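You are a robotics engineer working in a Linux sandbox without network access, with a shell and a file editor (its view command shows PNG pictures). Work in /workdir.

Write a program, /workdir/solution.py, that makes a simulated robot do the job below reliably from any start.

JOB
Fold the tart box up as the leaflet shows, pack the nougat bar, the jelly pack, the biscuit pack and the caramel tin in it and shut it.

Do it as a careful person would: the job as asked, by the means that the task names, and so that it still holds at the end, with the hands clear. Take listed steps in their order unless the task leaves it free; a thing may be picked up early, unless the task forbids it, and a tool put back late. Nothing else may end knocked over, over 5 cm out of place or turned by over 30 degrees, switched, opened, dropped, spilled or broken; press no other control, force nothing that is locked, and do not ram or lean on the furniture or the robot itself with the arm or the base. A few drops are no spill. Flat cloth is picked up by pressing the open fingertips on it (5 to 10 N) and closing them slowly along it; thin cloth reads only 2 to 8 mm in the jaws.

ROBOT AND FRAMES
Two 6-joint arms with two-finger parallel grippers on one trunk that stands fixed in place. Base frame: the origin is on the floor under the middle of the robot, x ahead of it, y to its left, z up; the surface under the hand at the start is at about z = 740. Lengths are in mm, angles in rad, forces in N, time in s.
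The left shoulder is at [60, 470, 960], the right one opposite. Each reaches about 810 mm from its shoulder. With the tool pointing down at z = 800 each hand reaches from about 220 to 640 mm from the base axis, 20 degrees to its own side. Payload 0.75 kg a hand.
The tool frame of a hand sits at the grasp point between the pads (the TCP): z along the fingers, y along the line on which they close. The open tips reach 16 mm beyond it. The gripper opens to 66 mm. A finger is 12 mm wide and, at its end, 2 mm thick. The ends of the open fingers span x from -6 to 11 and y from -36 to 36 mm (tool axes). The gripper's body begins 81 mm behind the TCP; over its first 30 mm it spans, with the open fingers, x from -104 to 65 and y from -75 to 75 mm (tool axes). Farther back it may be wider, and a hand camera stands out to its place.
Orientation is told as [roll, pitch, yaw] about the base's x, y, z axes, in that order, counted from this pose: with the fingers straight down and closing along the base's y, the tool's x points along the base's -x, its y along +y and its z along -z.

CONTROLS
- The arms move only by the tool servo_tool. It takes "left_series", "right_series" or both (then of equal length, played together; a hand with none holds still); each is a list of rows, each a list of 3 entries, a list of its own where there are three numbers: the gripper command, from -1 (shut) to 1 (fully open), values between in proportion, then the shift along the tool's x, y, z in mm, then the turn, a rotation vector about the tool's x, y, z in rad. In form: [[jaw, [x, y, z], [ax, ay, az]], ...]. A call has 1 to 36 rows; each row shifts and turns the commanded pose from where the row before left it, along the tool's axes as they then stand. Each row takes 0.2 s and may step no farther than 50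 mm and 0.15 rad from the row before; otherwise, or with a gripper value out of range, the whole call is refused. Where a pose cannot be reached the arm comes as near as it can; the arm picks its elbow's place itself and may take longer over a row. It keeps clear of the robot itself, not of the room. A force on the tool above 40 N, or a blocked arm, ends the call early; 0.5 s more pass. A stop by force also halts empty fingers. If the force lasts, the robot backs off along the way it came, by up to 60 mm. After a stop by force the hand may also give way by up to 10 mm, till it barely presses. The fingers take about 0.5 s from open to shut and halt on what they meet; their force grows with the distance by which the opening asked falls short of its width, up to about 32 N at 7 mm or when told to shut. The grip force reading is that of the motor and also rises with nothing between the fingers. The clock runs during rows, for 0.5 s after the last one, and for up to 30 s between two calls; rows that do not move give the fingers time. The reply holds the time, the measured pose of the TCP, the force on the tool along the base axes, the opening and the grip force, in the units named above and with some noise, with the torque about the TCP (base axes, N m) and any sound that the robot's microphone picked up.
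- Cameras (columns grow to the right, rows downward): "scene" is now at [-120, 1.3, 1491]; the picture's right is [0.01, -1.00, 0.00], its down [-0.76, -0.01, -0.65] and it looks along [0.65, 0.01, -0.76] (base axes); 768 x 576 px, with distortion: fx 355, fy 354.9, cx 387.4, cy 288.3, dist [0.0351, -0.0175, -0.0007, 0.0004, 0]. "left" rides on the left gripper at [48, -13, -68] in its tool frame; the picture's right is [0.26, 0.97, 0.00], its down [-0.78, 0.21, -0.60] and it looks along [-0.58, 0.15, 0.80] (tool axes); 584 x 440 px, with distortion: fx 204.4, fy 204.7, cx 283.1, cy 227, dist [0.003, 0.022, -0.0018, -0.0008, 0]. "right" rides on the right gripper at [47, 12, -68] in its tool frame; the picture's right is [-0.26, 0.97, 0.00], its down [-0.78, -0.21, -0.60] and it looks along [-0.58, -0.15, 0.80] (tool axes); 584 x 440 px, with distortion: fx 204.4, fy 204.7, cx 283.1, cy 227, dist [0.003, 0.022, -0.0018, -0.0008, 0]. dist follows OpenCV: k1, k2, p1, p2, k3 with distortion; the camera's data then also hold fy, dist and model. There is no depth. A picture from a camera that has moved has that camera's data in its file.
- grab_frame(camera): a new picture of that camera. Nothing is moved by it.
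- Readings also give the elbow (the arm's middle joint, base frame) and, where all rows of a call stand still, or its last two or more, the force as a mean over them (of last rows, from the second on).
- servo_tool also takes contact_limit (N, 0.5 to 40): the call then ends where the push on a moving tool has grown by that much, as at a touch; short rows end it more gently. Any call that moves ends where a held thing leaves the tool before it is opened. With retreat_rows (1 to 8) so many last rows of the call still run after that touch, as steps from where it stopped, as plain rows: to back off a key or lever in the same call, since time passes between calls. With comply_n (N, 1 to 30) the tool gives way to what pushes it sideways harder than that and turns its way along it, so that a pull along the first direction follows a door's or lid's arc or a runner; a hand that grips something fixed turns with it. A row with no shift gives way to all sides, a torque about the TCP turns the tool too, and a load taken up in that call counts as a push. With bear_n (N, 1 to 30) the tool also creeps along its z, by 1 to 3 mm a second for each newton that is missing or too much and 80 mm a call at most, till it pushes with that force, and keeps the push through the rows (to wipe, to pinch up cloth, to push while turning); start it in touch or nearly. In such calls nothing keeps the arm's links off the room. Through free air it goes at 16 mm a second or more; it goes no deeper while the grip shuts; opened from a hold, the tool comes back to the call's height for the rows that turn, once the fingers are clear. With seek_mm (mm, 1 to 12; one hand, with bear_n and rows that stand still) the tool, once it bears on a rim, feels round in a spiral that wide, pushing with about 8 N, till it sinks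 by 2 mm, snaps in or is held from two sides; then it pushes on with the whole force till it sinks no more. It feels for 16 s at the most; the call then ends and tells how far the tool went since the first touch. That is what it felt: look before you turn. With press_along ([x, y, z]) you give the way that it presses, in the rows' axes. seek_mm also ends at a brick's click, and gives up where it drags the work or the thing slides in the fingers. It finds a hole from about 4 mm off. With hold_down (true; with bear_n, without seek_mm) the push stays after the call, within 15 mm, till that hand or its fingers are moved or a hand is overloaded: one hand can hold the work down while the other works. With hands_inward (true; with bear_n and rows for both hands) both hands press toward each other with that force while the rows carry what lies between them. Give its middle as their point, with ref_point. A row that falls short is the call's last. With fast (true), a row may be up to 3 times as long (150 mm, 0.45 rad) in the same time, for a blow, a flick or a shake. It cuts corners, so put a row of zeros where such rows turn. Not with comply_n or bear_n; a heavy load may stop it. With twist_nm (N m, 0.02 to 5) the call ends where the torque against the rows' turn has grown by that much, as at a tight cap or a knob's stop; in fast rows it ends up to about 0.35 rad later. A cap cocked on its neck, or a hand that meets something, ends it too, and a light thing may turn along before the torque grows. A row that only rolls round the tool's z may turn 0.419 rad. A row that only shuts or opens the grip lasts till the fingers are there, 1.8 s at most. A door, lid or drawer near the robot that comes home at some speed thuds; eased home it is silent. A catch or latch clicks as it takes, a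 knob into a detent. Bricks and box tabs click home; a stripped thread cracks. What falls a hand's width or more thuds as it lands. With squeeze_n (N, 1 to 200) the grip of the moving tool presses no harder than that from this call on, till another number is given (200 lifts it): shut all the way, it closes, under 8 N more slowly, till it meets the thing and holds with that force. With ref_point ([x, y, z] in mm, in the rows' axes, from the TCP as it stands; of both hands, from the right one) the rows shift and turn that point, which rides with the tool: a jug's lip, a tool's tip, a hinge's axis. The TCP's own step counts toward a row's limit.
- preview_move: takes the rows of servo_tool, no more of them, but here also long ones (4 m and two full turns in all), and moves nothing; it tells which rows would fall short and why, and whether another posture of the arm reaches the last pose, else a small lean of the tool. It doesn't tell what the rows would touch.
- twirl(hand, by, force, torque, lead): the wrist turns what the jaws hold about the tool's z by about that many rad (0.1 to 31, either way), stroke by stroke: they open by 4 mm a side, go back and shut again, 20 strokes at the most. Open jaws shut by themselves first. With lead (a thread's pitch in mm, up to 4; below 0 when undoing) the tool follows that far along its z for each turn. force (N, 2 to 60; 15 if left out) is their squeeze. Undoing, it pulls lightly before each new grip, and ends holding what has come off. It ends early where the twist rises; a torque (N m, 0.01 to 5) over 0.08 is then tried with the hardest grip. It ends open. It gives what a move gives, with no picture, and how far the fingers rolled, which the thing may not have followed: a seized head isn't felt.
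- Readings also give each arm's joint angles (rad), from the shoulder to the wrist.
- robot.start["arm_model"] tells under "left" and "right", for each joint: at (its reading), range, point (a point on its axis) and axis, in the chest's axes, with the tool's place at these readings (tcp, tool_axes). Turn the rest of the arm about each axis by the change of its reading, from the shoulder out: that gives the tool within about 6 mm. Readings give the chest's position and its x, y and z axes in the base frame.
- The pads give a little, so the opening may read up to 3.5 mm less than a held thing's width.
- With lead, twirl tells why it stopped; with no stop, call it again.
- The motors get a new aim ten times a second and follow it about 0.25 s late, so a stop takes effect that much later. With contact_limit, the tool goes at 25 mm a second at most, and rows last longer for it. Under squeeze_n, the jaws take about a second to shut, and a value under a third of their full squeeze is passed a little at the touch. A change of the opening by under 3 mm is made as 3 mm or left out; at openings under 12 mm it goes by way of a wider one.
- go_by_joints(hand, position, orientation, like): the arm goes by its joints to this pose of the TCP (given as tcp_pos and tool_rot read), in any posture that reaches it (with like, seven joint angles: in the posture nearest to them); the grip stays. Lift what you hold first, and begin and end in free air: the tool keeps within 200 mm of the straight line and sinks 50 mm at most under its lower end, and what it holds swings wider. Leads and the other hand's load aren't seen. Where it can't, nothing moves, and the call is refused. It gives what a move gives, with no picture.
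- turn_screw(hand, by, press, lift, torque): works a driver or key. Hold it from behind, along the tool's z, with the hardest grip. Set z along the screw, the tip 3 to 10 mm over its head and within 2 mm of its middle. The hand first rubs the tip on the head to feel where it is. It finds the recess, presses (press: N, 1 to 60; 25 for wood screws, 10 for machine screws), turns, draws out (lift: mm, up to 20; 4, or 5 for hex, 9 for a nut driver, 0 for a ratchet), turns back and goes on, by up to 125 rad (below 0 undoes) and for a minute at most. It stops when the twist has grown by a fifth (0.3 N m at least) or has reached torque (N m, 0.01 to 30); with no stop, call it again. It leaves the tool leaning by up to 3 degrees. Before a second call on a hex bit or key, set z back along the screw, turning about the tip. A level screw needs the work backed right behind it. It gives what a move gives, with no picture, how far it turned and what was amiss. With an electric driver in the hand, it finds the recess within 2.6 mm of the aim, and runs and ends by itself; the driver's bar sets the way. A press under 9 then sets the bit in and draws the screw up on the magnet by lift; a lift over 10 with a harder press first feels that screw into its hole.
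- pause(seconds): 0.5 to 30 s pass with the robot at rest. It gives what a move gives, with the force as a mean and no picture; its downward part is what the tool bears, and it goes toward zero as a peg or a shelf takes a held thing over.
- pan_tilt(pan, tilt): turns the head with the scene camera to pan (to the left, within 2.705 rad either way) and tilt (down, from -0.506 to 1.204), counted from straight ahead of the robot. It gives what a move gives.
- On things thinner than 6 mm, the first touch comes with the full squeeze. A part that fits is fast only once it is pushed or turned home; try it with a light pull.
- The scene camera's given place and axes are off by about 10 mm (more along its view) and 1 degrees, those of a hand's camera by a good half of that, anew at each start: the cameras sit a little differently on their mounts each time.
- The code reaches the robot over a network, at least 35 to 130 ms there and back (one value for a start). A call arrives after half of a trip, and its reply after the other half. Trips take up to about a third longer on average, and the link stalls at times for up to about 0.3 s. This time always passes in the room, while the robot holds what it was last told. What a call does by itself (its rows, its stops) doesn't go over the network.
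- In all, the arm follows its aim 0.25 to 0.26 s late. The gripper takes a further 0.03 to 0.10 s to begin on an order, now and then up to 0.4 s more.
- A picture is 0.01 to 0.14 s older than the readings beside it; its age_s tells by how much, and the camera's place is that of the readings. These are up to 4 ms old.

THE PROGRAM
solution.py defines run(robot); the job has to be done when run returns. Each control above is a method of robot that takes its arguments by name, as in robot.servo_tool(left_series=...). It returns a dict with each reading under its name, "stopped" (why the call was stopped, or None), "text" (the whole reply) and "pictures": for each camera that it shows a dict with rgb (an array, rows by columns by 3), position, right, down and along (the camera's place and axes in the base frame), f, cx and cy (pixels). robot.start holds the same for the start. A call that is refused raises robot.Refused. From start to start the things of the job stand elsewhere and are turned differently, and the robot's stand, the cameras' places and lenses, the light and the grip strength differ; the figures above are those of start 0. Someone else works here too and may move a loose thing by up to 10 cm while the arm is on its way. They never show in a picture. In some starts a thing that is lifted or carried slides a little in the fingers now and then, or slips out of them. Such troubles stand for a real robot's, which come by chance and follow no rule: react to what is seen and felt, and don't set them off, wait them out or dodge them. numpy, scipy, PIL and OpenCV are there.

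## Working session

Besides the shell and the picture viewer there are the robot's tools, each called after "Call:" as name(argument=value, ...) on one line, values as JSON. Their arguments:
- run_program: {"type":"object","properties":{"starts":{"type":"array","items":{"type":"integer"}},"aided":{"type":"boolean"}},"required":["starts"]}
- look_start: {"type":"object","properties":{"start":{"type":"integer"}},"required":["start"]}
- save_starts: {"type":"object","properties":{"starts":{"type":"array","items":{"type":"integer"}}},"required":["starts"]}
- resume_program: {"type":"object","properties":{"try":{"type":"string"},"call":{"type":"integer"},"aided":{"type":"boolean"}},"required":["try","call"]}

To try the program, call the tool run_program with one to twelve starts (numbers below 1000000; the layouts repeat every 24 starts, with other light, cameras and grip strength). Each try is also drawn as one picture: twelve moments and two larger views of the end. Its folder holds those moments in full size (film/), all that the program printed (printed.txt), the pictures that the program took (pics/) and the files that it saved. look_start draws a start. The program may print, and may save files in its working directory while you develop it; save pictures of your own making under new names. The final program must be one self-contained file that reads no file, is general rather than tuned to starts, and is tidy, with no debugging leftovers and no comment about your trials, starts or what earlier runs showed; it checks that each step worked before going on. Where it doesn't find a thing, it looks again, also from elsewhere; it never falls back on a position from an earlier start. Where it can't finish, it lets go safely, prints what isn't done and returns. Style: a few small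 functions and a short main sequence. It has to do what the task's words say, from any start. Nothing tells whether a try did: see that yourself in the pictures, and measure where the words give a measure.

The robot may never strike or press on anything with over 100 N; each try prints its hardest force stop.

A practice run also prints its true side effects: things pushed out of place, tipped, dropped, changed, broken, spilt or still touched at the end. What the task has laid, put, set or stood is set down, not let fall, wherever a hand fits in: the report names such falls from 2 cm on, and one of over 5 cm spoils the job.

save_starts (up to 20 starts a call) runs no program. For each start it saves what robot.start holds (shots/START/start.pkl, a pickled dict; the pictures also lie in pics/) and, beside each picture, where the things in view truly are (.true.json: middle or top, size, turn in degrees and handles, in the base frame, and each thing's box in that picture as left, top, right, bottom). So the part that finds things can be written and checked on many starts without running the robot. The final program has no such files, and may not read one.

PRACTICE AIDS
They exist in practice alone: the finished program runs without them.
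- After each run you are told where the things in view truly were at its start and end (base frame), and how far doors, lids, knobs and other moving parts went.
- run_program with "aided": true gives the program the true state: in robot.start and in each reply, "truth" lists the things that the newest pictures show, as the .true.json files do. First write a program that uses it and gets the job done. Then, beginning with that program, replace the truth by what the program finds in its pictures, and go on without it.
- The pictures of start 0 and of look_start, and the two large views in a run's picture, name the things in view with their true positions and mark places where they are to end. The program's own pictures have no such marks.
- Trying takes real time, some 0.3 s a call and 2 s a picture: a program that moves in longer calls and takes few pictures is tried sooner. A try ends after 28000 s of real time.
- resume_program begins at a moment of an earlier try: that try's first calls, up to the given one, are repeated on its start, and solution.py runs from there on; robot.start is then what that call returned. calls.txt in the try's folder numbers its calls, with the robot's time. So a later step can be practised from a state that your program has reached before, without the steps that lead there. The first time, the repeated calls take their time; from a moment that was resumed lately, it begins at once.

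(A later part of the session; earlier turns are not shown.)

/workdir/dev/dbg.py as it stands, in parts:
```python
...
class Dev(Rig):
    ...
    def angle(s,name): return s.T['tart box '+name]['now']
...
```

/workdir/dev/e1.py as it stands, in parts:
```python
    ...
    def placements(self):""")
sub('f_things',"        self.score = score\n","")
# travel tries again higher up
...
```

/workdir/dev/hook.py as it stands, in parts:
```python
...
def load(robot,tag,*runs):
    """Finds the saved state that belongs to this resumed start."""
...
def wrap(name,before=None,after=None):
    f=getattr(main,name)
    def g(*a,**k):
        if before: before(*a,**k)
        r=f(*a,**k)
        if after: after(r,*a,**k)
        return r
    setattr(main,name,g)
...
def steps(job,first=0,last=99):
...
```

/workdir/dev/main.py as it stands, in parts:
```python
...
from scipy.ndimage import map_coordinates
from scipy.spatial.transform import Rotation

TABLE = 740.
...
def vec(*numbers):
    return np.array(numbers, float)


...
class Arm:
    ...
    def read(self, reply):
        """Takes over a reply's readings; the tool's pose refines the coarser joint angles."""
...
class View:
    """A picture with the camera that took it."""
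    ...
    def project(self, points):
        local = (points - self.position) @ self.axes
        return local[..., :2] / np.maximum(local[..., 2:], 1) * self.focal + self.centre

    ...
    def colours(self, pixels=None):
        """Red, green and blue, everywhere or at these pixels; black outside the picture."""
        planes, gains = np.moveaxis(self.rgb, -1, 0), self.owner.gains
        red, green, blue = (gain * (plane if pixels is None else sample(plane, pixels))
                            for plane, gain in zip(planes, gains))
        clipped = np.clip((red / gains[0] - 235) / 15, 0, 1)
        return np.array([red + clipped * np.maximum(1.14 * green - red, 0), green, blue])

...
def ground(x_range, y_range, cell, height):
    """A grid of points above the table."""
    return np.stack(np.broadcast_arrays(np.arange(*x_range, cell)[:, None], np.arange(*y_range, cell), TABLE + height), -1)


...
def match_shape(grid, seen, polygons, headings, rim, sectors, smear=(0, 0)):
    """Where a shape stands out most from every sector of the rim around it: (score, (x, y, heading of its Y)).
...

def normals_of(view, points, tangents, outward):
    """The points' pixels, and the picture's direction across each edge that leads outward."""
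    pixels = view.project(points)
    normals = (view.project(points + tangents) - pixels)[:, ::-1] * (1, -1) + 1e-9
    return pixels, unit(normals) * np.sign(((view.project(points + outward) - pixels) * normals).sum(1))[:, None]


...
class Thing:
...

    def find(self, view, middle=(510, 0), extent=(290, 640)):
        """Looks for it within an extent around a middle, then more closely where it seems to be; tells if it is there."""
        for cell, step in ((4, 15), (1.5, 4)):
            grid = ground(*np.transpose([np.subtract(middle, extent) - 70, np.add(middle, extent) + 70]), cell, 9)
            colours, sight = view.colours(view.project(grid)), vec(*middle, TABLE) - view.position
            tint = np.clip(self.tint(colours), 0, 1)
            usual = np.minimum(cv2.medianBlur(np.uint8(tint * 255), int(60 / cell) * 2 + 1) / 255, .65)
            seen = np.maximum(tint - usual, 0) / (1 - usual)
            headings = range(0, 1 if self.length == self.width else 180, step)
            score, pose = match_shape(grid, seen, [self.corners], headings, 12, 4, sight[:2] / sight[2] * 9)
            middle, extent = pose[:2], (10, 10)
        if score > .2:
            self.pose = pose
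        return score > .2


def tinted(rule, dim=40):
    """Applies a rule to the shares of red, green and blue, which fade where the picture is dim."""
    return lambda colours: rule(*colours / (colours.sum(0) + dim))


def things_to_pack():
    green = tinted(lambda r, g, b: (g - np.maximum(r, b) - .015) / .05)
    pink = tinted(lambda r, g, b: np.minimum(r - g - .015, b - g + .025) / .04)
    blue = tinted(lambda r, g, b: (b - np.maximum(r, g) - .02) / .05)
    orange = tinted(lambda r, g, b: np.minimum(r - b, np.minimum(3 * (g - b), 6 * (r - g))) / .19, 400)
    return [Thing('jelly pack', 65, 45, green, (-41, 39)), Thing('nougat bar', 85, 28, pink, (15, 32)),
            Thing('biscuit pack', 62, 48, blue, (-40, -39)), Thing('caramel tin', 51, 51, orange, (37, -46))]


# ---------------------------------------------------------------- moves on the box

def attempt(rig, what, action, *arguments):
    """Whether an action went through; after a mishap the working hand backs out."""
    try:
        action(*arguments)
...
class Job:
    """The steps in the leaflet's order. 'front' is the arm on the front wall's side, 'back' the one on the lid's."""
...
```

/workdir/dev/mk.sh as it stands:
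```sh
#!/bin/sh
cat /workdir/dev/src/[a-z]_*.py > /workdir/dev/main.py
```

```bash
cd /workdir; cat > /tmp/e7.py <<'E'
import sys; sys.path.insert(0,'/workdir/dev'); from ed import *
sub('c_see','''def normals_of(''','''def match_circle(grid, colours, radius):
    """Where the edges run most evenly round a circle, whatever its colour: (score, (x, y, 0))."""
    cell = grid[1, 0, 0] - grid[0, 0, 0]
    half = int(radius / cell) + 3
    along_x, along_y = np.gradient(np.log(colours + 20), cell, axis=(1, 2))
    edges = ((along_x + 1j * along_y) ** 2).sum(0)
    offsets = np.add.outer(np.arange(-half, half + 1), 1j * np.arange(-half, half + 1)) * cell
    ring = abs(abs(offsets) - radius) < 3
    score = correlate(edges / (abs(edges) + 5e-4), ring * np.exp(2j * np.angle(offsets)) / ring.sum(), 'valid').real
    row, column = np.unravel_index(score.argmax(), score.shape)
    return score.max(), vec(*grid[row + half, column + half, :2], 0)


def normals_of(''')
sub('a_base','''from scipy.spatial''','''from scipy.signal import correlate
from scipy.spatial''')
E
python3 /tmp/e7.py; sh dev/mk.sh
cat > dev/t17.py <<'E'
import sys,glob,re,json,os; sys.path.insert(0,'/workdir/dev')
from main import *
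class O:
    joints=None; gains=np.ones(3)
def views(d):
    calls=[int(l.split()[0]) for l in open(d+'/calls.txt') if 'grab_frame' in l]
    pics=sorted([f for f in glob.glob(d+'/pics/*.png') if not os.path.basename(f).startswith('000')],key=lambda f:int(os.path.basename(f).split('_')[0]))
    return dict(zip(calls,pics)) if len(calls)==len(pics) else None
def view(f):
    p=json.load(open(f[:-3]+'json')); p['rgb']=cv2.imread(f)[...,::-1]; p.setdefault('f',p.get('fx')); return View(p,O())
res={}
for d in sorted(glob.glob('/workdir/runs/1[34]*_start*')):
    try: V=views(d); L=open(d+'/log.txt').read()
    except Exception: continue
    if not V: continue
    for m in re.finditer(r'\[(\d+) \d+s\] find (\w+) \w+ (left|right) ([\d.]+) (\[[^\]]*\]|None) true \(array\(\[([^\]]*)\]\), (\d+)',L):
        if int(m[1]) not in V: continue
        v=view(V[int(m[1])]); p=vec(*map(float,m[6].split(',')))[:2]
        grid=ground(*np.transpose([p-110,p+110]),1.5,19.5)
        s,q=match_circle(grid,v.colours(v.project(grid)),23)
        res.setdefault((m[2]=='caramel',m[7]),[]).append((round(s,2),round(np.linalg.norm(q[:2]-p)),m[4],d[14:]+'@'+m[1]))
for k,r in res.items():
    r.sort(); print(k,len(r)); print('   ',[x[:3] for x in r] if k[0] else r[-6:])
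E
python3 dev/t17.py
```

```text
(False, '749') 64
    [(np.float64(0.48), 30, '0.85', '145_start103@477'), (np.float64(0.49), 23, '0.85', '139_start99@555'), (np.float64(0.49), 25, '0.82', '141_start99@489'), (np.float64(0.51), 47, '0.79', '141_start113@479'), (np.float64(0.78), 86, '0.80', '145_start103@492'), (np.float64(0.88), 73, '0.87', '145_start132@550')]
(False, '752') 63
    [(np.float64(0.47), 49, '0.87', '145_start141@494'), (np.float64(0.48), 11, '0.88', '132_start102@614'), (np.float64(0.48), 31, '0.88', '141_start102@533'), (np.float64(0.49), 55, '0.87', '139_start101@498'), (np.float64(0.51), 47, '0.83', '139_start100@610'), (np.float64(0.51), 49, '0.80', '141_start100@688')]
(True, '749') 23
    [(np.float64(0.82), 16, '0.77'), (np.float64(0.83), 16, '0.76'), (np.float64(0.84), 9, '0.73'), (np.float64(0.85), 18, '0.65'), (np.float64(0.86), 6, '0.78'), (np.float64(0.86), 6, '0.79'), (np.float64(0.86), 8, '0.73'), (np.float64(0.87), 3, '0.72'), (np.float64(0.87), 5, '0.79'), (np.float64(0.87), 6, '0.78'), (np.float64(0.87), 7, '0.72'), (np.float64(0.87), 7, '0.82'), (np.float64(0.89), 11, '0.81'), (np.float64(0.9), 6, '0.80'), (np.float64(0.9), 7, '0.71'), (np.float64(0.9), 7, '0.81'), (np.float64(0.9), 10, '0.71'), (np.float64(0.9), 11, '0.66'), (np.float64(0.91), 6, '0.78'), (np.float64(0.91), 6, '0.80'), (np.float64(0.93), 20, '0.75'), (np.float64(0.93), 22, '0.76'), (np.float64(0.93), 23, '0.74')]
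(True, '752') 27
    [(np.float64(0.73), 20, '0.20'), (np.float64(0.74), 10, '0.24'), (np.float64(0.74), 16, '0.15'), (np.float64(0.75), 7, '0.26'), (np.float64(0.77), 17, '0.29'), (np.float64(0.78), 5, '0.24'), (np.float64(0.78), 10, '0.23'), (np.float64(0.8), 8, '0.20'), (np.float64(0.8), 17, '0.41'), (np.float64(0.81), 4, '0.13'), (np.float64(0.81), 11, '0.72'), (np.float64(0.82), 10, '0.21'), (np.float64(0.83), 8, '0.56'), (np.float64(0.83), 15, '0.68'), (np.float64(0.83), 17, '0.37'), (np.float64(0.84), 3, '0.48'), (np.float64(0.85), 1, '0.53'), (np.float64(0.86), 4, '0.58'), (np.float64(0.86), 5, '0.60'), (np.float64(0.86), 12, '0.65'), (np.float64(0.87), 10, '0.64'), (np.float64(0.88), 12, '0.61'), (np.float64(0.89), 10, '0.64'), (np.float64(0.89), 12, '0.61'), (np.float64(0.89), 19, '0.57'), (np.float64(0.9), 20, '0.53'), (np.float64(0.91), 20, '0.57')]
```

```bash
cd /workdir; cat > /tmp/e8.py <<'E'
import sys; sys.path.insert(0,'/workdir/dev'); from ed import *
cut('f_things','''    def find(self, view''','''def tinted(''','''    def find(self, view, middle=(510, 0), extent=(290, 640)):
        """Looks for it within an extent around a middle, and tells if it is there."""
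        for search, enough in ((self.by_outline, .62), (self.by_colour, .2)):
            score, pose = search(view, middle, extent)
            if score > enough:
                self.pose = pose
                return True
        return False

    def by_outline(self, view, middle, extent):
        """A shiny lid changes its colour with the light, but from a hand its round outline is plain."""
        if self.length != self.width or isinstance(view.owner, Head):
            return 0, None
        grid = patch(middle, extent, 1.5, 19.5)
        return match_circle(grid, view.colours(view.project(grid)), self.width / 2 - 2.5)

    def by_colour(self, view, middle, extent):
        """Searches coarsely, then more closely where it seems to be."""
        for cell, step in ((4, 15), (1.5, 4)):
            grid, sight = patch(middle, extent, cell, 9), vec(*middle, TABLE) - view.position
            tint = np.clip(self.tint(view.colours(view.project(grid))), 0, 1)
            usual = np.minimum(cv2.medianBlur(np.uint8(tint * 255), int(60 / cell) * 2 + 1) / 255, .65)
            seen = np.maximum(tint - usual, 0) / (1 - usual)
            headings = range(0, 1 if self.length == self.width else 180, step)
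            score, pose = match_shape(grid, seen, [self.corners], headings, 12, 4, sight[:2] / sight[2] * 9)
            middle, extent = pose[:2], (10, 10)
        return score, pose


def patch(middle, extent, cell, height):
    """A grid over an extent around a middle, with a margin for the size of a thing."""
    return ground(*np.transpose([np.subtract(middle, extent) - 70, np.add(middle, extent) + 70]), cell, height)


''')
E
python3 /tmp/e8.py; sh dev/mk.sh; cat >> dev/hook.py <<'E'
wrap('match_circle',after=lambda r,*a:setattr(G,'score',r[0]))
E
cat > /tmp/t.py <<'E'
import sys; sys.path.insert(0,'/workdir/dev')
exec(open('/workdir/dev/t17.py').read().split('res={}')[0])
d='/workdir/runs/145_start103'; V=views(d); t=things_to_pack()
for n,p in ((507,(373,-514)),(517,(438,30)),(502,(438,30))):
    print(n,t[3].find(view(V[n]),p,(15,15)),t[3].pose, t[2].find(view(V[n]),(360,40),(15,15)),t[2].pose)
E
python3 /tmp/t.py
cat > solution.py <<'E'
import sys; sys.path.insert(0,'/workdir/dev')
from hook import *
def run(robot): steps(Job(robot),0,7)
E
cp dev/main.py dev/versions/v4.py; cp dev/main.py solution.py; python3 -c "import solution"; python3 -m pyflakes solution.py 2>/dev/null | head
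```

```text
507 True [ 372.  -516.5    0. ] False None
517 True [434.  29.   0.] True [359.   43.5  84. ]
502 False [434.  29.   0.] True [361.   38.5  84. ]
```

Call:
run_program(starts=[216,217,218,219,221,222,225,226,229,231,233,235])

```text
start 216: the program ran to its end; ended at 1211 s after 583 calls; force stops 0; side effects: none; picture: runs/149_start216/film.png
truly, at the start (base frame, mm): tart box middle [458.0, 90.0, 741.0], turned 4.0 degrees; nougat bar middle [407.0, 524.0, 749.0], turned -177.0 degrees; tart box inside top [458.0, 92.0, 743.0], turned 4.0 degrees; jelly pack middle [594.0, 523.0, 749.0], turned -63.0 degrees; biscuit pack middle [632.0, -351.0, 749.0], turned 68.0 degrees; caramel tin middle [473.0, -312.0, 749.0], turned 2.0 degrees; tart box left back ear middle [339.0, 199.0, 741.0], turned to 0.0 degrees (shut 90.0, open 0.0); tart box left front ear middle [354.0, -35.0, 741.0], turned to -0.0 degrees (shut 90.0, open 0.0); tart box back wall middle [450.0, 207.0, 741.0], turned to -0.0 degrees (shut 90.0, open 0.0); tart box left lid wing middle [341.0, 315.0, 741.0], turned to 0.0 degrees (shut 90.0, open 0.0); tart box left side middle [346.0, 82.0, 741.0], turned to 0.0 degrees (shut 90.0, open 0.0); tart box inner wall middle [470.0, -84.0, 741.0], turned to 0.0 degrees (shut 90.0, open 0.0); tart box wall top middle [468.0, -56.0, 741.0], turned to -0.0 degrees (shut 90.0, open 0.0); tart box front wall middle [466.0, -27.0, 741.0], turned to -0.0 degrees (shut 90.0, open 0.0); tart box lid middle [443.0, 319.0, 741.0], turned to 0.0 degrees (shut 90.0, open 0.0); tart box right back ear middle [562.0, 214.0, 741.0], turned to 0.0 degrees (shut 90.0, open 0.0)
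truly, at the end (base frame, mm): tart box middle [409.0, -83.0, 741.0], turned -2.0 degrees; nougat bar middle [424.0, -48.0, 752.0], turned 88.0 degrees; tart box inside top [409.0, -81.0, 743.0], turned -2.0 degrees; jelly pack middle [373.0, -29.0, 752.0], turned -92.0 degrees; biscuit pack middle [368.0, -124.0, 752.0], turned 88.0 degrees; caramel tin middle [441.0, -130.0, 752.0], turned 68.0 degrees; tart box left front ear middle [348.0, -169.0, 767.0], turned to 89.6 degrees (shut 90.0, open 0.0); tart box wall top middle [405.0, -172.0, 793.0], turned to 89.0 degrees (shut 90.0, open 0.0); tart box front wall middle [405.0, -175.0, 767.0], turned to 89.4 degrees (shut 90.0, open 0.0); tart box inner wall middle [406.0, -168.0, 767.0], turned to 90.2 degrees (shut 90.0, open 0.0); tart box lid flap middle [406.0, -163.0, 771.0], turned to 87.2 degrees (shut 90.0, open 0.0)
truly, parts that move: tart box left back ear turns from 90 (shut) to 0 (open) degrees: 0 at the start, -72.8 to 151.6 on the way, 89.6 at the end; tart box left front ear turns from 90 (shut) to 0 (open) degrees: -0 at the start, -72.8 to 147.9 on the way, 89.6 at the end; tart box back wall turns from 90 (shut) to 0 (open) degrees: -0 at the start, -0.5 to 90.5 on the way, 89.9 at the end; tart box left lid wing turns from 90 (shut) to 0 (open) degrees: 0 at the start, 0 to 153 on the way, 90.3 at the end; tart box left side turns from 90 (shut) to 0 (open) degrees: 0 at the start, 0 to 159.1 on the way, 89.5 at the end; tart box inner wall turns from 90 (shut) to 0 (open) degrees: 0 at the start, 0 to 106.2 on the way, 90.2 at the end; tart box wall top turns from 90 (shut) to 0 (open) degrees: -0 at the start, -0.1 to 89.3 on the way, 89 at the end; tart box front wall turns from 90 (shut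) to 0 (open) degrees: -0 at the start, -0.1 to 90.6 on the way, 89.4 at the end
The box is folded, packed and shut.

start 217: the program ran to its end; ended at 1256 s after 597 calls; force stops 0; side effects: none; picture: runs/149_start217/film.png
truly, at the start (base frame, mm): tart box middle [408.0, -85.0, 741.0], turned 36.0 degrees; nougat bar middle [368.0, 412.0, 749.0], turned -174.0 degrees; tart box inside top [407.0, -84.0, 743.0], turned 36.0 degrees; jelly pack middle [507.0, 488.0, 749.0], turned -146.0 degrees; biscuit pack middle [373.0, -444.0, 749.0], turned 171.0 degrees; caramel tin middle [277.0, -291.0, 749.0], turned 119.0 degrees; tart box right lid wing middle [353.0, 163.0, 741.0], turned to 0.0 degrees (shut 90.0, open 0.0); tart box lid middle [273.0, 100.0, 741.0], turned to -0.0 degrees (shut 90.0, open 0.0); tart box lid flap middle [210.0, 187.0, 741.0], turned to 0.0 degrees (shut 90.0, open 0.0); tart box right back ear middle [430.0, 75.0, 741.0], turned to 0.0 degrees (shut 90.0, open 0.0); tart box left side middle [317.0, -151.0, 741.0], turned to 0.0 degrees (shut 90.0, open 0.0); tart box back wall middle [339.0, 10.0, 741.0], turned to -0.0 degrees (shut 90.0, open 0.0); tart box left back ear middle [249.0, -57.0, 741.0], turned to 0.0 degrees (shut 90.0, open 0.0); tart box left lid wing middle [188.0, 43.0, 741.0], turned to 0.0 degrees (shut 90.0, open 0.0); tart box left front ear middle [386.0, -246.0, 741.0], turned to -0.0 degrees (shut 90.0, open 0.0); tart box front wall middle [477.0, -180.0, 741.0], turned to -0.0 degrees (shut 90.0, open 0.0)
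truly, at the end (base frame, mm): tart box middle [401.0, -84.0, 741.0], turned 2.0 degrees; nougat bar middle [412.0, -46.0, 752.0], turned 92.0 degrees; tart box inside top [401.0, -83.0, 743.0], turned 2.0 degrees; jelly pack middle [360.0, -45.0, 752.0], turned 92.0 degrees; biscuit pack middle [363.0, -124.0, 752.0], turned -89.0 degrees; caramel tin middle [438.0, -128.0, 752.0], turned 170.0 degrees; tart box left front ear middle [346.0, -174.0, 767.0], turned to 89.6 degrees (shut 90.0, open 0.0); tart box wall top middle [404.0, -173.0, 792.0], turned to 94.1 degrees (shut 90.0, open 0.0); tart box front wall middle [404.0, -176.0, 767.0], turned to 89.5 degrees (shut 90.0, open 0.0); tart box inner wall middle [404.0, -169.0, 767.0], turned to 85.1 degrees (shut 90.0, open 0.0); tart box lid flap middle [404.0, -164.0, 765.0], turned to 85.2 degrees (shut 90.0, open 0.0)
truly, parts that move: tart box right lid wing turns from 90 (shut) to 0 (open) degrees: 0 at the start, 0 to 156.7 on the way, 92.2 at the end; tart box lid turns from 90 (shut) to 0 (open) degrees: -0 at the start, -1.3 to 94.5 on the way, 94.5 at the end; tart box lid flap turns from 90 (shut) to 0 (open) degrees: 0 at the start, 0 to 147.6 on the way, 85.2 at the end; tart box right back ear turns from 90 (shut) to 0 (open) degrees: 0 at the start, -75.3 to 158.1 on the way, 89.7 at the end; tart box left side turns from 90 (shut) to 0 (open) degrees: 0 at the start, 0 to 147.5 on the way, 89.7 at the end; tart box back wall turns from 90 (shut) to 0 (open) degrees: -0 at the start, -0.1 to 90.5 on the way, 87.5 at the end; tart box left back ear turns from 90 (shut) to 0 (open) degrees: 0 at the start, -31 to 151 on the way, 89.5 at the end; tart box left lid wing turns from 90 (shut)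 to 0 (open) degrees: 0 at the start, 0 to 152.2 on the way, 90.1 at the end
The box is folded, packed and shut.

start 218: the program ran to its end; ended at 1399 s after 699 calls; force stops 2, the hardest at 40 N; side effects: none; picture: runs/149_start218/film.png
truly, at the start (base frame, mm): tart box middle [452.0, 146.0, 741.0], turned 163.0 degrees; nougat bar middle [346.0, 442.0, 749.0], turned -114.0 degrees; tart box inside top [451.0, 144.0, 743.0], turned 163.0 degrees; jelly pack middle [517.0, 403.0, 749.0], turned 106.0 degrees; biscuit pack middle [440.0, -291.0, 749.0], turned -106.0 degrees; caramel tin middle [543.0, -436.0, 749.0], turned 107.0 degrees; tart box right front ear middle [378.0, 291.0, 741.0], turned to -0.0 degrees (shut 90.0, open 0.0); tart box lid middle [386.0, -74.0, 741.0], turned to 0.0 degrees (shut 90.0, open 0.0); tart box right lid wing middle [287.0, -47.0, 741.0], turned to 0.0 degrees (shut 90.0, open 0.0); tart box lid flap middle [355.0, -176.0, 741.0], turned to 0.0 degrees (shut 90.0, open 0.0); tart box right side middle [344.0, 178.0, 741.0], turned to 0.0 degrees (shut 90.0, open 0.0); tart box front wall middle [485.0, 258.0, 741.0], turned to -0.0 degrees (shut 90.0, open 0.0); tart box wall top middle [494.0, 286.0, 741.0], turned to -0.0 degrees (shut 90.0, open 0.0); tart box left lid wing middle [482.0, -106.0, 741.0], turned to 0.0 degrees (shut 90.0, open 0.0); tart box inner wall middle [502.0, 313.0, 741.0], turned to 0.0 degrees (shut 90.0, open 0.0); tart box back wall middle [418.0, 34.0, 741.0], turned to -0.0 degrees (shut 90.0, open 0.0)
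truly, at the end (base frame, mm): tart box middle [484.0, 87.0, 741.0], turned -177.0 degrees; nougat bar middle [495.0, 125.0, 752.0], turned 92.0 degrees; tart box inside top [484.0, 86.0, 743.0], turned -177.0 degrees; jelly pack middle [441.0, 131.0, 752.0], turned 93.0 degrees; biscuit pack middle [445.0, 61.0, 752.0], turned -86.0 degrees; caramel tin middle [520.0, 57.0, 752.0], turned -145.0 degrees; tart box wall top middle [480.0, 176.0, 793.0], turned to 83.9 degrees (shut 90.0, open 0.0); tart box lid flap middle [495.0, -146.0, 903.0], turned to 76.1 degrees (shut 90.0, open 0.0); tart box front wall middle [480.0, 179.0, 767.0], turned to 89.5 degrees (shut 90.0, open 0.0); tart box inner wall middle [480.0, 172.0, 768.0], turned to 95.3 degrees (shut 90.0, open 0.0)
truly, parts that move: tart box right front ear turns from 90 (shut) to 0 (open) degrees: -0 at the start, -34.9 to 146.7 on the way, 89.6 at the end; tart box lid turns from 90 (shut) to 0 (open) degrees: 0 at the start, -0.2 to 86.5 on the way, 73 at the end; tart box right lid wing turns from 90 (shut) to 0 (open) degrees: 0 at the start, 0 to 152.5 on the way, 90.7 at the end; tart box lid flap turns from 90 (shut) to 0 (open) degrees: 0 at the start, 0 to 135.6 on the way, 76.1 at the end; tart box right side turns from 90 (shut) to 0 (open) degrees: 0 at the start, 0 to 148.4 on the way, 88.9 at the end; tart box front wall turns from 90 (shut) to 0 (open) degrees: -0 at the start, -0.1 to 90.5 on the way, 89.5 at the end; tart box wall top turns from 90 (shut) to 0 (open) degrees: -0 at the start, -0 to 97.4 on the way, 83.9 at the end; tart box left lid wing turns from 90 (shut) to 0 (open) degrees: 0 at the start, 0 to 155.4 on the way, 92.5 at the end
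While trying to pack the jelly pack: the jelly pack is not in the fingers.
While trying to shut the lid: stopped in row 12 (right hand): the force on the tool passed its limit at 40 N (the readings are from after the stop); the commanded pose is now the measured one.
While trying to shut the lid: stopped in row 13 (right hand): the force on the tool passed its limit at 40 N (the readings are from after the stop); the commanded pose is now the measured one.
While trying to shut the lid: 2 tries to shut the lid were not enough.
While trying to shut the lid: the right hand cannot reach [440.  79. 839.].
While trying to shut the lid: the right hand cannot reach [486.  73. 892.].
While trying to shut the lid: 2 tries to shut the lid were not enough.
Stopped. Not done: shut the lid

start 219: the program ran to its end; ended at 1225 s after 592 calls; force stops 0; side effects: none; picture: runs/149_start219/film.png
truly, at the start (base frame, mm): tart box middle [469.0, -102.0, 741.0], turned 23.0 degrees; nougat bar middle [428.0, 348.0, 749.0], turned -46.0 degrees; tart box inside top [469.0, -101.0, 743.0], turned 23.0 degrees; jelly pack middle [639.0, 118.0, 749.0], turned 105.0 degrees; biscuit pack middle [348.0, -394.0, 749.0], turned 114.0 degrees; caramel tin middle [661.0, -319.0, 749.0], turned -85.0 degrees; tart box left front ear middle [412.0, -254.0, 741.0], turned to -0.0 degrees (shut 90.0, open 0.0); tart box left side middle [366.0, -146.0, 741.0], turned to 0.0 degrees (shut 90.0, open 0.0); tart box front wall middle [515.0, -210.0, 741.0], turned to -0.0 degrees (shut 90.0, open 0.0); tart box wall top middle [526.0, -237.0, 741.0], turned to -0.0 degrees (shut 90.0, open 0.0); tart box inner wall middle [537.0, -263.0, 741.0], turned to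 0.0 degrees (shut 90.0, open 0.0); tart box lid middle [381.0, 109.0, 741.0], turned to 0.0 degrees (shut 90.0, open 0.0); tart box left lid wing middle [285.0, 73.0, 741.0], turned to 0.0 degrees (shut 90.0, open 0.0); tart box lid flap middle [339.0, 208.0, 741.0], turned to 0.0 degrees (shut 90.0, open 0.0); tart box back wall middle [424.0, 6.0, 741.0], turned to -0.0 degrees (shut 90.0, open 0.0); tart box right lid wing middle [474.0, 152.0, 741.0], turned to 0.0 degrees (shut 90.0, open 0.0)
truly, at the end (base frame, mm): tart box middle [412.0, -89.0, 741.0], turned -1.0 degrees; nougat bar middle [430.0, -54.0, 752.0], turned -92.0 degrees; tart box inside top [412.0, -87.0, 743.0], turned -1.0 degrees; jelly pack middle [375.0, -40.0, 752.0], turned 88.0 degrees; biscuit pack middle [370.0, -126.0, 752.0], turned -90.0 degrees; caramel tin middle [444.0, -132.0, 752.0], turned -10.0 degrees; tart box left front ear middle [352.0, -176.0, 767.0], turned to 89.6 degrees (shut 90.0, open 0.0); tart box wall top middle [410.0, -177.0, 793.0], turned to 88.8 degrees (shut 90.0, open 0.0); tart box front wall middle [410.0, -181.0, 767.0], turned to 89.4 degrees (shut 90.0, open 0.0); tart box inner wall middle [410.0, -174.0, 768.0], turned to 90.4 degrees (shut 90.0, open 0.0); tart box lid flap middle [410.0, -169.0, 770.0], turned to 86.7 degrees (shut 90.0, open 0.0)
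truly, parts that move: tart box left front ear turns from 90 (shut) to 0 (open) degrees: -0 at the start, -44.2 to 145.8 on the way, 89.6 at the end; tart box left side turns from 90 (shut) to 0 (open) degrees: 0 at the start, 0 to 150.6 on the way, 89.6 at the end; tart box front wall turns from 90 (shut) to 0 (open) degrees: -0 at the start, -0.1 to 90.5 on the way, 89.4 at the end; tart box wall top turns from 90 (shut) to 0 (open) degrees: -0 at the start, -0 to 97.6 on the way, 88.8 at the end; tart box inner wall turns from 90 (shut) to 0 (open) degrees: 0 at the start, 0 to 110.3 on the way, 90.4 at the end; tart box lid turns from 90 (shut) to 0 (open) degrees: 0 at the start, -1.9 to 93.7 on the way, 93 at the end; tart box left lid wing turns from 90 (shut) to 0 (open) degrees: 0 at the start, 0 to 153.8 on the way, 91.1 at the end; tart box lid flap turns from 90 (shut) to 0 (open) degrees: 0 at the start, 0 to 149 on the way, 86.7 at the end
The box is folded, packed and shut.

start 221: the program ran to its end; ended at 1291 s after 609 calls; force stops 0; side effects: none; picture: runs/149_start221/film.png
truly, at the start (base frame, mm): tart box middle [444.0, 1.0, 741.0], turned -166.0 degrees; nougat bar middle [320.0, 274.0, 749.0], turned -121.0 degrees; tart box inside top [444.0, 0.0, 743.0], turned -166.0 degrees; jelly pack middle [499.0, 262.0, 749.0], turned 6.0 degrees; biscuit pack middle [505.0, -462.0, 749.0], turned -2.0 degrees; caramel tin middle [343.0, -436.0, 749.0], turned 125.0 degrees; tart box right back ear middle [363.0, -139.0, 741.0], turned to 0.0 degrees (shut 90.0, open 0.0); tart box right lid wing middle [401.0, -249.0, 741.0], turned to 0.0 degrees (shut 90.0, open 0.0); tart box back wall middle [472.0, -113.0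, 741.0], turned to -0.0 degrees (shut 90.0, open 0.0); tart box lid middle [499.0, -221.0, 741.0], turned to 0.0 degrees (shut 90.0, open 0.0); tart box right side middle [335.0, -26.0, 741.0], turned to 0.0 degrees (shut 90.0, open 0.0); tart box right front ear middle [306.0, 88.0, 741.0], turned to -0.0 degrees (shut 90.0, open 0.0); tart box lid flap middle [525.0, -325.0, 741.0], turned to 0.0 degrees (shut 90.0, open 0.0); tart box left lid wing middle [599.0, -200.0, 741.0], turned to 0.0 degrees (shut 90.0, open 0.0); tart box front wall middle [415.0, 115.0, 741.0], turned to -0.0 degrees (shut 90.0, open 0.0); tart box left back ear middle [581.0, -85.0, 741.0], turned to 0.0 degrees (shut 90.0, open 0.0)
truly, at the end (base frame, mm): tart box wall top middle [393.0, 175.0, 793.0], turned to 90.4 degrees (shut 90.0, open 0.0); tart box front wall middle [392.0, 179.0, 767.0], turned to 89.4 degrees (shut 90.0, open 0.0); tart box inner wall middle [393.0, 172.0, 767.0], turned to 88.8 degrees (shut 90.0, open 0.0); tart box lid flap middle [393.0, 167.0, 773.0], turned to 87.7 degrees (shut 90.0, open 0.0)
truly, parts that move: tart box right back ear turns from 90 (shut) to 0 (open) degrees: 0 at the start, -49.1 to 151.4 on the way, 89.6 at the end; tart box right lid wing turns from 90 (shut) to 0 (open) degrees: 0 at the start, 0 to 156.8 on the way, 93 at the end; tart box back wall turns from 90 (shut) to 0 (open) degrees: -0 at the start, -0.8 to 90.5 on the way, 89.9 at the end; tart box lid turns from 90 (shut) to 0 (open) degrees: 0 at the start, -1.2 to 92.2 on the way, 91.9 at the end; tart box right side turns from 90 (shut) to 0 (open) degrees: 0 at the start, 0 to 152 on the way, 89.5 at the end; tart box right front ear turns from 90 (shut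) to 0 (open) degrees: -0 at the start, -49.2 to 149.2 on the way, 89.6 at the end; tart box lid flap turns from 90 (shut) to 0 (open) degrees: 0 at the start, 0 to 143.9 on the way, 87.7 at the end; tart box left lid wing turns from 90 (shut) to 0 (open) degrees: 0 at the start, 0 to 160.1 on the way, 94.2 at the end
While trying to pack the jelly pack: the jelly pack is not in the fingers.
While trying to pack the jelly pack: the jelly pack is not in the fingers.
The box is folded, packed and shut.

start 222: the program ran to its end; ended at 1226 s after 585 calls; force stops 0; side effects: none; picture: runs/149_start222/film.png
truly, at the start (base frame, mm): tart box middle [479.0, -74.0, 741.0], turned 15.0 degrees; nougat bar middle [313.0, 328.0, 749.0], turned -83.0 degrees; tart box inside top [479.0, -72.0, 743.0], turned 15.0 degrees; jelly pack middle [400.0, 358.0, 749.0], turned -10.0 degrees; biscuit pack middle [451.0, -483.0, 749.0], turned 154.0 degrees; caramel tin middle [445.0, -345.0, 749.0], turned 5.0 degrees; tart box left front ear middle [402.0, -216.0, 741.0], turned to -0.0 degrees (shut 90.0, open 0.0); tart box left side middle [371.0, -103.0, 741.0], turned to 0.0 degrees (shut 90.0, open 0.0); tart box left back ear middle [340.0, 10.0, 741.0], turned to 0.0 degrees (shut 90.0, open 0.0); tart box left lid wing middle [319.0, 124.0, 741.0], turned to 0.0 degrees (shut 90.0, open 0.0); tart box front wall middle [510.0, -187.0, 741.0], turned to -0.0 degrees (shut 90.0, open 0.0); tart box wall top middle [518.0, -215.0, 741.0], turned to -0.0 degrees (shut 90.0, open 0.0); tart box inner wall middle [525.0, -242.0, 741.0], turned to 0.0 degrees (shut 90.0, open 0.0); tart box lid middle [419.0, 148.0, 741.0], turned to 0.0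 degrees (shut 90.0, open 0.0); tart box back wall middle [448.0, 40.0, 741.0], turned to -0.0 degrees (shut 90.0, open 0.0); tart box lid flap middle [390.0, 251.0, 741.0], turned to 0.0 degrees (shut 90.0, open 0.0)
truly, at the end (base frame, mm): tart box middle [404.0, -85.0, 741.0], turned 1.0 degrees; nougat bar middle [417.0, -46.0, 752.0], turned -88.0 degrees; tart box inside top [403.0, -84.0, 743.0], turned 1.0 degrees; jelly pack middle [362.0, -40.0, 752.0], turned -87.0 degrees; biscuit pack middle [366.0, -122.0, 752.0], turned -86.0 degrees; caramel tin middle [441.0, -126.0, 752.0], turned 79.0 degrees; tart box left front ear middle [348.0, -175.0, 767.0], turned to 89.6 degrees (shut 90.0, open 0.0); tart box wall top middle [406.0, -174.0, 792.0], turned to 91.8 degrees (shut 90.0, open 0.0); tart box front wall middle [406.0, -177.0, 767.0], turned to 89.5 degrees (shut 90.0, open 0.0); tart box inner wall middle [406.0, -170.0, 767.0], turned to 87.4 degrees (shut 90.0, open 0.0); tart box lid flap middle [406.0, -165.0, 767.0], turned to 85.8 degrees (shut 90.0, open 0.0)
truly, parts that move: tart box left front ear turns from 90 (shut) to 0 (open) degrees: -0 at the start, -42.7 to 148 on the way, 89.6 at the end; tart box left side turns from 90 (shut) to 0 (open) degrees: 0 at the start, 0 to 150.2 on the way, 89.6 at the end; tart box left back ear turns from 90 (shut) to 0 (open) degrees: 0 at the start, -42.6 to 154.9 on the way, 89.7 at the end; tart box left lid wing turns from 90 (shut) to 0 (open) degrees: 0 at the start, 0 to 152.4 on the way, 90.3 at the end; tart box front wall turns from 90 (shut) to 0 (open) degrees: -0 at the start, -0.1 to 90.5 on the way, 89.5 at the end; tart box wall top turns from 90 (shut) to 0 (open) degrees: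 -0 at the start, -0 to 96.6 on the way, 91.8 at the end; tart box inner wall turns from 90 (shut) to 0 (open) degrees: 0 at the start, 0 to 110.2 on the way, 87.4 at the end; tart box lid turns from 90 (shut) to 0 (open) degrees: 0 at the start, -1.3 to 94.1 on the way, 93.9 at the end
The box is folded, packed and shut.

start 225: the program ran to its end; ended at 1308 s after 660 calls; force stops 0; side effects: none; picture: runs/149_start225/film.png
truly, at the start (base frame, mm): tart box middle [457.0, 70.0, 741.0], turned -174.0 degrees; nougat bar middle [357.0, 340.0, 749.0], turned -63.0 degrees; tart box inside top [457.0, 68.0, 743.0], turned -174.0 degrees; jelly pack middle [605.0, 298.0, 749.0], turned 22.0 degrees; biscuit pack middle [369.0, -336.0, 749.0], turned 100.0 degrees; caramel tin middle [543.0, -415.0, 749.0], turned -26.0 degrees; tart box right back ear middle [357.0, -57.0, 741.0], turned to 0.0 degrees (shut 90.0, open 0.0); tart box right lid wing middle [379.0, -172.0, 741.0], turned to 0.0 degrees (shut 90.0, open 0.0); tart box back wall middle [469.0, -47.0, 741.0], turned to -0.0 degrees (shut 90.0, open 0.0); tart box lid middle [480.0, -158.0, 741.0], turned to 0.0 degrees (shut 90.0, open 0.0); tart box right side middle [346.0, 59.0, 741.0], turned to 0.0 degrees (shut 90.0, open 0.0); tart box lid flap middle [490.0, -265.0, 741.0], turned to 0.0 degrees (shut 90.0, open 0.0); tart box right front ear middle [334.0, 176.0, 741.0], turned to -0.0 degrees (shut 90.0, open 0.0); tart box left lid wing middle [582.0, -151.0, 741.0], turned to 0.0 degrees (shut 90.0, open 0.0); tart box left back ear middle [580.0, -35.0, 741.0], turned to 0.0 degrees (shut 90.0, open 0.0); tart box front wall middle [446.0, 187.0, 741.0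], turned to -0.0 degrees (shut 90.0, open 0.0)
truly, at the end (base frame, mm): tart box wall top middle [409.0, 166.0, 793.0], turned to 90.4 degrees (shut 90.0, open 0.0); tart box front wall middle [409.0, 169.0, 767.0], turned to 89.4 degrees (shut 90.0, open 0.0); tart box inner wall middle [410.0, 162.0, 767.0], turned to 88.8 degrees (shut 90.0, open 0.0)
truly, parts that move: tart box right back ear turns from 90 (shut) to 0 (open) degrees: 0 at the start, -42.6 to 150.5 on the way, 89.8 at the end; tart box right lid wing turns from 90 (shut) to 0 (open) degrees: 0 at the start, 0 to 155.3 on the way, 92 at the end; tart box back wall turns from 90 (shut) to 0 (open) degrees: -0 at the start, -0.1 to 90.5 on the way, 90.3 at the end; tart box lid turns from 90 (shut) to 0 (open) degrees: 0 at the start, -1.2 to 92.2 on the way, 92.2 at the end; tart box right side turns from 90 (shut) to 0 (open) degrees: 0 at the start, 0 to 150.2 on the way, 89.5 at the end; tart box lid flap turns from 90 (shut) to 0 (open) degrees: 0 at the start, 0 to 140.3 on the way, 88 at the end; tart box right front ear turns from 90 (shut) to 0 (open) degrees: -0 at the start, -42.6 to 147.8 on the way, 89.6 at the end; tart box left lid wing turns from 90 (shut) to 0 (open) degrees: 0 at the start, 0 to 152.1 on the way, 89.5 at the end
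The box is folded, packed and shut.

start 226: the program ran to its end; ended at 1283 s after 624 calls; force stops 0; side effects: none; picture: runs/149_start226/film.png
truly, at the start (base frame, mm): tart box middle [451.0, 57.0, 741.0], turned 174.0 degrees; nougat bar middle [430.0, 361.0, 749.0], turned -80.0 degrees; tart box inside top [450.0, 55.0, 743.0], turned 174.0 degrees; jelly pack middle [586.0, 295.0, 749.0], turned 179.0 degrees; biscuit pack middle [676.0, -292.0, 749.0], turned -151.0 degrees; caramel tin middle [402.0, -385.0, 749.0], turned -108.0 degrees; tart box right lid wing middle [325.0, -163.0, 741.0], turned to 0.0 degrees (shut 90.0, open 0.0); tart box right back ear middle [327.0, -47.0, 741.0], turned to 0.0 degrees (shut 90.0, open 0.0); tart box lid middle [426.0, -171.0, 741.0], turned to 0.0 degrees (shut 90.0, open 0.0); tart box back wall middle [438.0, -60.0, 741.0], turned to -0.0 degrees (shut 90.0, open 0.0); tart box lid flap middle [415.0, -278.0, 741.0], turned to 0.0 degrees (shut 90.0, open 0.0); tart box right side middle [339.0, 69.0, 741.0], turned to 0.0 degrees (shut 90.0, open 0.0); tart box right front ear middle [352.0, 186.0, 741.0], turned to -0.0 degrees (shut 90.0, open 0.0); tart box left lid wing middle [527.0, -185.0, 741.0], turned to 0.0 degrees (shut 90.0, open 0.0); tart box left back ear middle [550.0, -71.0, 741.0], turned to 0.0 degrees (shut 90.0, open 0.0); tart box front wall middle [463.0, 174.0, 741.0], turned to -0.0 degrees (shut 90.0, open 0.0)
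truly, at the end (base frame, mm): tart box wall top middle [411.0, 167.0, 792.0], turned to 91.8 degrees (shut 90.0, open 0.0); tart box front wall middle [411.0, 170.0, 767.0], turned to 89.4 degrees (shut 90.0, open 0.0); tart box inner wall middle [411.0, 163.0, 767.0], turned to 87.4 degrees (shut 90.0, open 0.0); tart box lid flap middle [411.0, 158.0, 768.0], turned to 86.4 degrees (shut 90.0, open 0.0)
truly, parts that move: tart box right lid wing turns from 90 (shut) to 0 (open) degrees: 0 at the start, 0 to 156 on the way, 92.5 at the end; tart box right back ear turns from 90 (shut) to 0 (open) degrees: 0 at the start, -30.4 to 152.4 on the way, 89.4 at the end; tart box lid turns from 90 (shut) to 0 (open) degrees: 0 at the start, -0.7 to 93.5 on the way, 93.4 at the end; tart box back wall turns from 90 (shut) to 0 (open) degrees: -0 at the start, -0.1 to 90.5 on the way, 87 at the end; tart box lid flap turns from 90 (shut) to 0 (open) degrees: 0 at the start, 0 to 150.6 on the way, 86.4 at the end; tart box right side turns from 90 (shut) to 0 (open) degrees: 0 at the start, 0 to 147.4 on the way, 89.6 at the end; tart box right front ear turns from 90 (shut) to 0 (open) degrees: -0 at the start, -30.4 to 145.6 on the way, 89.6 at the end; tart box left lid wing turns from 90 (shut) to 0 (open) degrees: 0 at the start, 0 to 161.8 on the way, 95.2 at the end
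The box is folded, packed and shut.

start 229: the program ran to its end; ended at 1245 s after 605 calls; force stops 0; side effects: none; picture: runs/149_start229/film.png
truly, at the start (base frame, mm): tart box middle [424.0, 20.0, 741.0], turned -156.0 degrees; nougat bar middle [274.0, 447.0, 749.0], turned -116.0 degrees; tart box inside top [424.0, 19.0, 743.0], turned -156.0 degrees; jelly pack middle [390.0, 443.0, 749.0], turned 121.0 degrees; biscuit pack middle [442.0, -425.0, 749.0], turned 91.0 degrees; caramel tin middle [296.0, -276.0, 749.0], turned -14.0 degrees; tart box inner wall middle [353.0, 180.0, 741.0], turned to 0.0 degrees (shut 90.0, open 0.0); tart box wall top middle [364.0, 154.0, 741.0], turned to -0.0 degrees (shut 90.0, open 0.0); tart box front wall middle [376.0, 127.0, 741.0], turned to -0.0 degrees (shut 90.0, open 0.0); tart box left front ear middle [478.0, 173.0, 741.0], turned to -0.0 degrees (shut 90.0, open 0.0); tart box right front ear middle [274.0, 82.0, 741.0], turned to -0.0 degrees (shut 90.0, open 0.0); tart box right back ear middle [369.0, -132.0, 741.0], turned to 0.0 degrees (shut 90.0, open 0.0); tart box right side middle [321.0, -25.0, 741.0], turned to 0.0 degrees (shut 90.0, open 0.0); tart box left side middle [526.0, 66.0, 741.0], turned to 0.0 degrees (shut 90.0, open 0.0); tart box back wall middle [471.0, -87.0, 741.0], turned to -0.0 degrees (shut 90.0, open 0.0); tart box right lid wing middle [425.0, -234.0, 741.0], turned to 0.0 degrees (shut 90.0, open 0.0)
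truly, at the end (base frame, mm): tart box wall top middle [410.0, 173.0, 793.0], turned to 88.3 degrees (shut 90.0, open 0.0); tart box front wall middle [410.0, 176.0, 767.0], turned to 89.4 degrees (shut 90.0, open 0.0); tart box inner wall middle [410.0, 169.0, 768.0], turned to 90.9 degrees (shut 90.0, open 0.0); tart box lid flap middle [411.0, 165.0, 765.0], turned to 85.6 degrees (shut 90.0, open 0.0)
truly, parts that move: tart box inner wall turns from 90 (shut) to 0 (open) degrees: 0 at the start, 0 to 111.6 on the way, 90.9 at the end; tart box wall top turns from 90 (shut) to 0 (open) degrees: -0 at the start, -0 to 93.3 on the way, 88.3 at the end; tart box front wall turns from 90 (shut) to 0 (open) degrees: -0 at the start, -0.1 to 90.6 on the way, 89.4 at the end; tart box left front ear turns from 90 (shut) to 0 (open) degrees: -0 at the start, -75.3 to 157.1 on the way, 89.6 at the end; tart box right front ear turns from 90 (shut) to 0 (open) degrees: -0 at the start, -46.2 to 143.8 on the way, 89.6 at the end; tart box right back ear turns from 90 (shut) to 0 (open) degrees: 0 at the start, -46.2 to 151.6 on the way, 89.5 at the end; tart box right side turns from 90 (shut) to 0 (open) degrees: 0 at the start, 0 to 151.2 on the way, 89.6 at the end; tart box left side turns from 90 (shut) to 0 (open) degrees: 0 at the start, 0 to 160.3 on the way, 89.2 at the end
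The box is folded, packed and shut.

start 231: the program ran to its end; ended at 1202 s after 571 calls; force stops 0; side effects: none; picture: runs/149_start231/film.png
truly, at the start (base frame, mm): tart box middle [456.0, 55.0, 741.0], turned -11.0 degrees; nougat bar middle [504.0, 494.0, 749.0], turned 70.0 degrees; tart box inside top [456.0, 57.0, 743.0], turned -11.0 degrees; jelly pack middle [686.0, 372.0, 749.0], turned -26.0 degrees; biscuit pack middle [635.0, -263.0, 749.0], turned -104.0 degrees; caramel tin middle [536.0, -326.0, 749.0], turned -154.0 degrees; tart box left back ear middle [367.0, 190.0, 741.0], turned to 0.0 degrees (shut 90.0, open 0.0); tart box left lid wing middle [399.0, 302.0, 741.0], turned to 0.0 degrees (shut 90.0, open 0.0); tart box left front ear middle [324.0, -40.0, 741.0], turned to -0.0 degrees (shut 90.0, open 0.0); tart box wall top middle [429.0, -89.0, 741.0], turned to -0.0 degrees (shut 90.0, open 0.0); tart box inner wall middle [424.0, -117.0, 741.0], turned to 0.0 degrees (shut 90.0, open 0.0); tart box front wall middle [434.0, -60.0, 741.0], turned to -0.0 degrees (shut 90.0, open 0.0); tart box lid middle [498.0, 280.0, 741.0], turned to 0.0 degrees (shut 90.0, open 0.0); tart box back wall middle [477.0, 170.0, 741.0], turned to -0.0 degrees (shut 90.0, open 0.0); tart box left side middle [346.0, 76.0, 741.0], turned to 0.0 degrees (shut 90.0, open 0.0); tart box lid flap middle [518.0, 386.0, 741.0], turned to 0.0 degrees (shut 90.0, open 0.0)
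truly, at the end (base frame, mm): tart box middle [404.0, -83.0, 741.0], turned -1.0 degrees; nougat bar middle [420.0, -45.0, 752.0], turned -92.0 degrees; tart box inside top [404.0, -81.0, 743.0], turned -1.0 degrees; jelly pack middle [367.0, -32.0, 752.0], turned -91.0 degrees; biscuit pack middle [365.0, -121.0, 752.0], turned -91.0 degrees; caramel tin middle [436.0, -128.0, 752.0], turned -82.0 degrees; tart box left front ear middle [344.0, -170.0, 767.0], turned to 89.6 degrees (shut 90.0, open 0.0); tart box wall top middle [402.0, -171.0, 793.0], turned to 89.0 degrees (shut 90.0, open 0.0); tart box front wall middle [402.0, -175.0, 767.0], turned to 89.4 degrees (shut 90.0, open 0.0); tart box inner wall middle [402.0, -167.0, 767.0], turned to 90.2 degrees (shut 90.0, open 0.0); tart box lid flap middle [402.0, -163.0, 765.0], turned to 85.4 degrees (shut 90.0, open 0.0)
truly, parts that move: tart box left back ear turns from 90 (shut) to 0 (open) degrees: 0 at the start, -53.3 to 150.9 on the way, 89.4 at the end; tart box left lid wing turns from 90 (shut) to 0 (open) degrees: 0 at the start, 0 to 153 on the way, 90.6 at the end; tart box left front ear turns from 90 (shut) to 0 (open) degrees: -0 at the start, -53.3 to 146.6 on the way, 89.6 at the end; tart box wall top turns from 90 (shut) to 0 (open) degrees: -0 at the start, -0 to 97.8 on the way, 89 at the end; tart box inner wall turns from 90 (shut) to 0 (open) degrees: 0 at the start, 0 to 109.6 on the way, 90.2 at the end; tart box front wall turns from 90 (shut) to 0 (open) degrees: -0 at the start, -0.1 to 90.6 on the way, 89.4 at the end; tart box lid turns from 90 (shut) to 0 (open) degrees: 0 at the start, -0.8 to 94.3 on the way, 94.3 at the end; tart box back wall turns from 90 (shut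) to 0 (open) degrees: -0 at the start, -0 to 90.5 on the way, 87.3 at the end
The box is folded, packed and shut.

start 233: the program ran to its end; ended at 1394 s after 673 calls; force stops 1, the hardest at 40 N; side effects: none; picture: runs/149_start233/film.png
truly, at the start (base frame, mm): tart box middle [436.0, 80.0, 741.0], turned 152.0 degrees; nougat bar middle [411.0, 443.0, 749.0], turned 115.0 degrees; tart box inside top [435.0, 78.0, 743.0], turned 152.0 degrees; jelly pack middle [498.0, 456.0, 749.0], turned -27.0 degrees; biscuit pack middle [439.0, -395.0, 749.0], turned -100.0 degrees; caramel tin middle [547.0, -472.0, 749.0], turned 115.0 degrees; tart box right front ear middle [391.0, 236.0, 741.0], turned to -0.0 degrees (shut 90.0, open 0.0); tart box lid middle [329.0, -123.0, 741.0], turned to 0.0 degrees (shut 90.0, open 0.0); tart box right side middle [336.0, 132.0, 741.0], turned to 0.0 degrees (shut 90.0, open 0.0); tart box left lid wing middle [418.0, -173.0, 741.0], turned to 0.0 degrees (shut 90.0, open 0.0); tart box back wall middle [381.0, -24.0, 741.0], turned to -0.0 degrees (shut 90.0, open 0.0); tart box right lid wing middle [237.0, -79.0, 741.0], turned to 0.0 degrees (shut 90.0, open 0.0); tart box lid flap middle [279.0, -218.0, 741.0], turned to 0.0 degrees (shut 90.0, open 0.0); tart box front wall middle [490.0, 184.0, 741.0], turned to -0.0 degrees (shut 90.0, open 0.0); tart box wall top middle [504.0, 209.0, 741.0], turned to -0.0 degrees (shut 90.0, open 0.0); tart box left back ear middle [481.0, -75.0, 741.0], turned to 0.0 degrees (shut 90.0, open 0.0)
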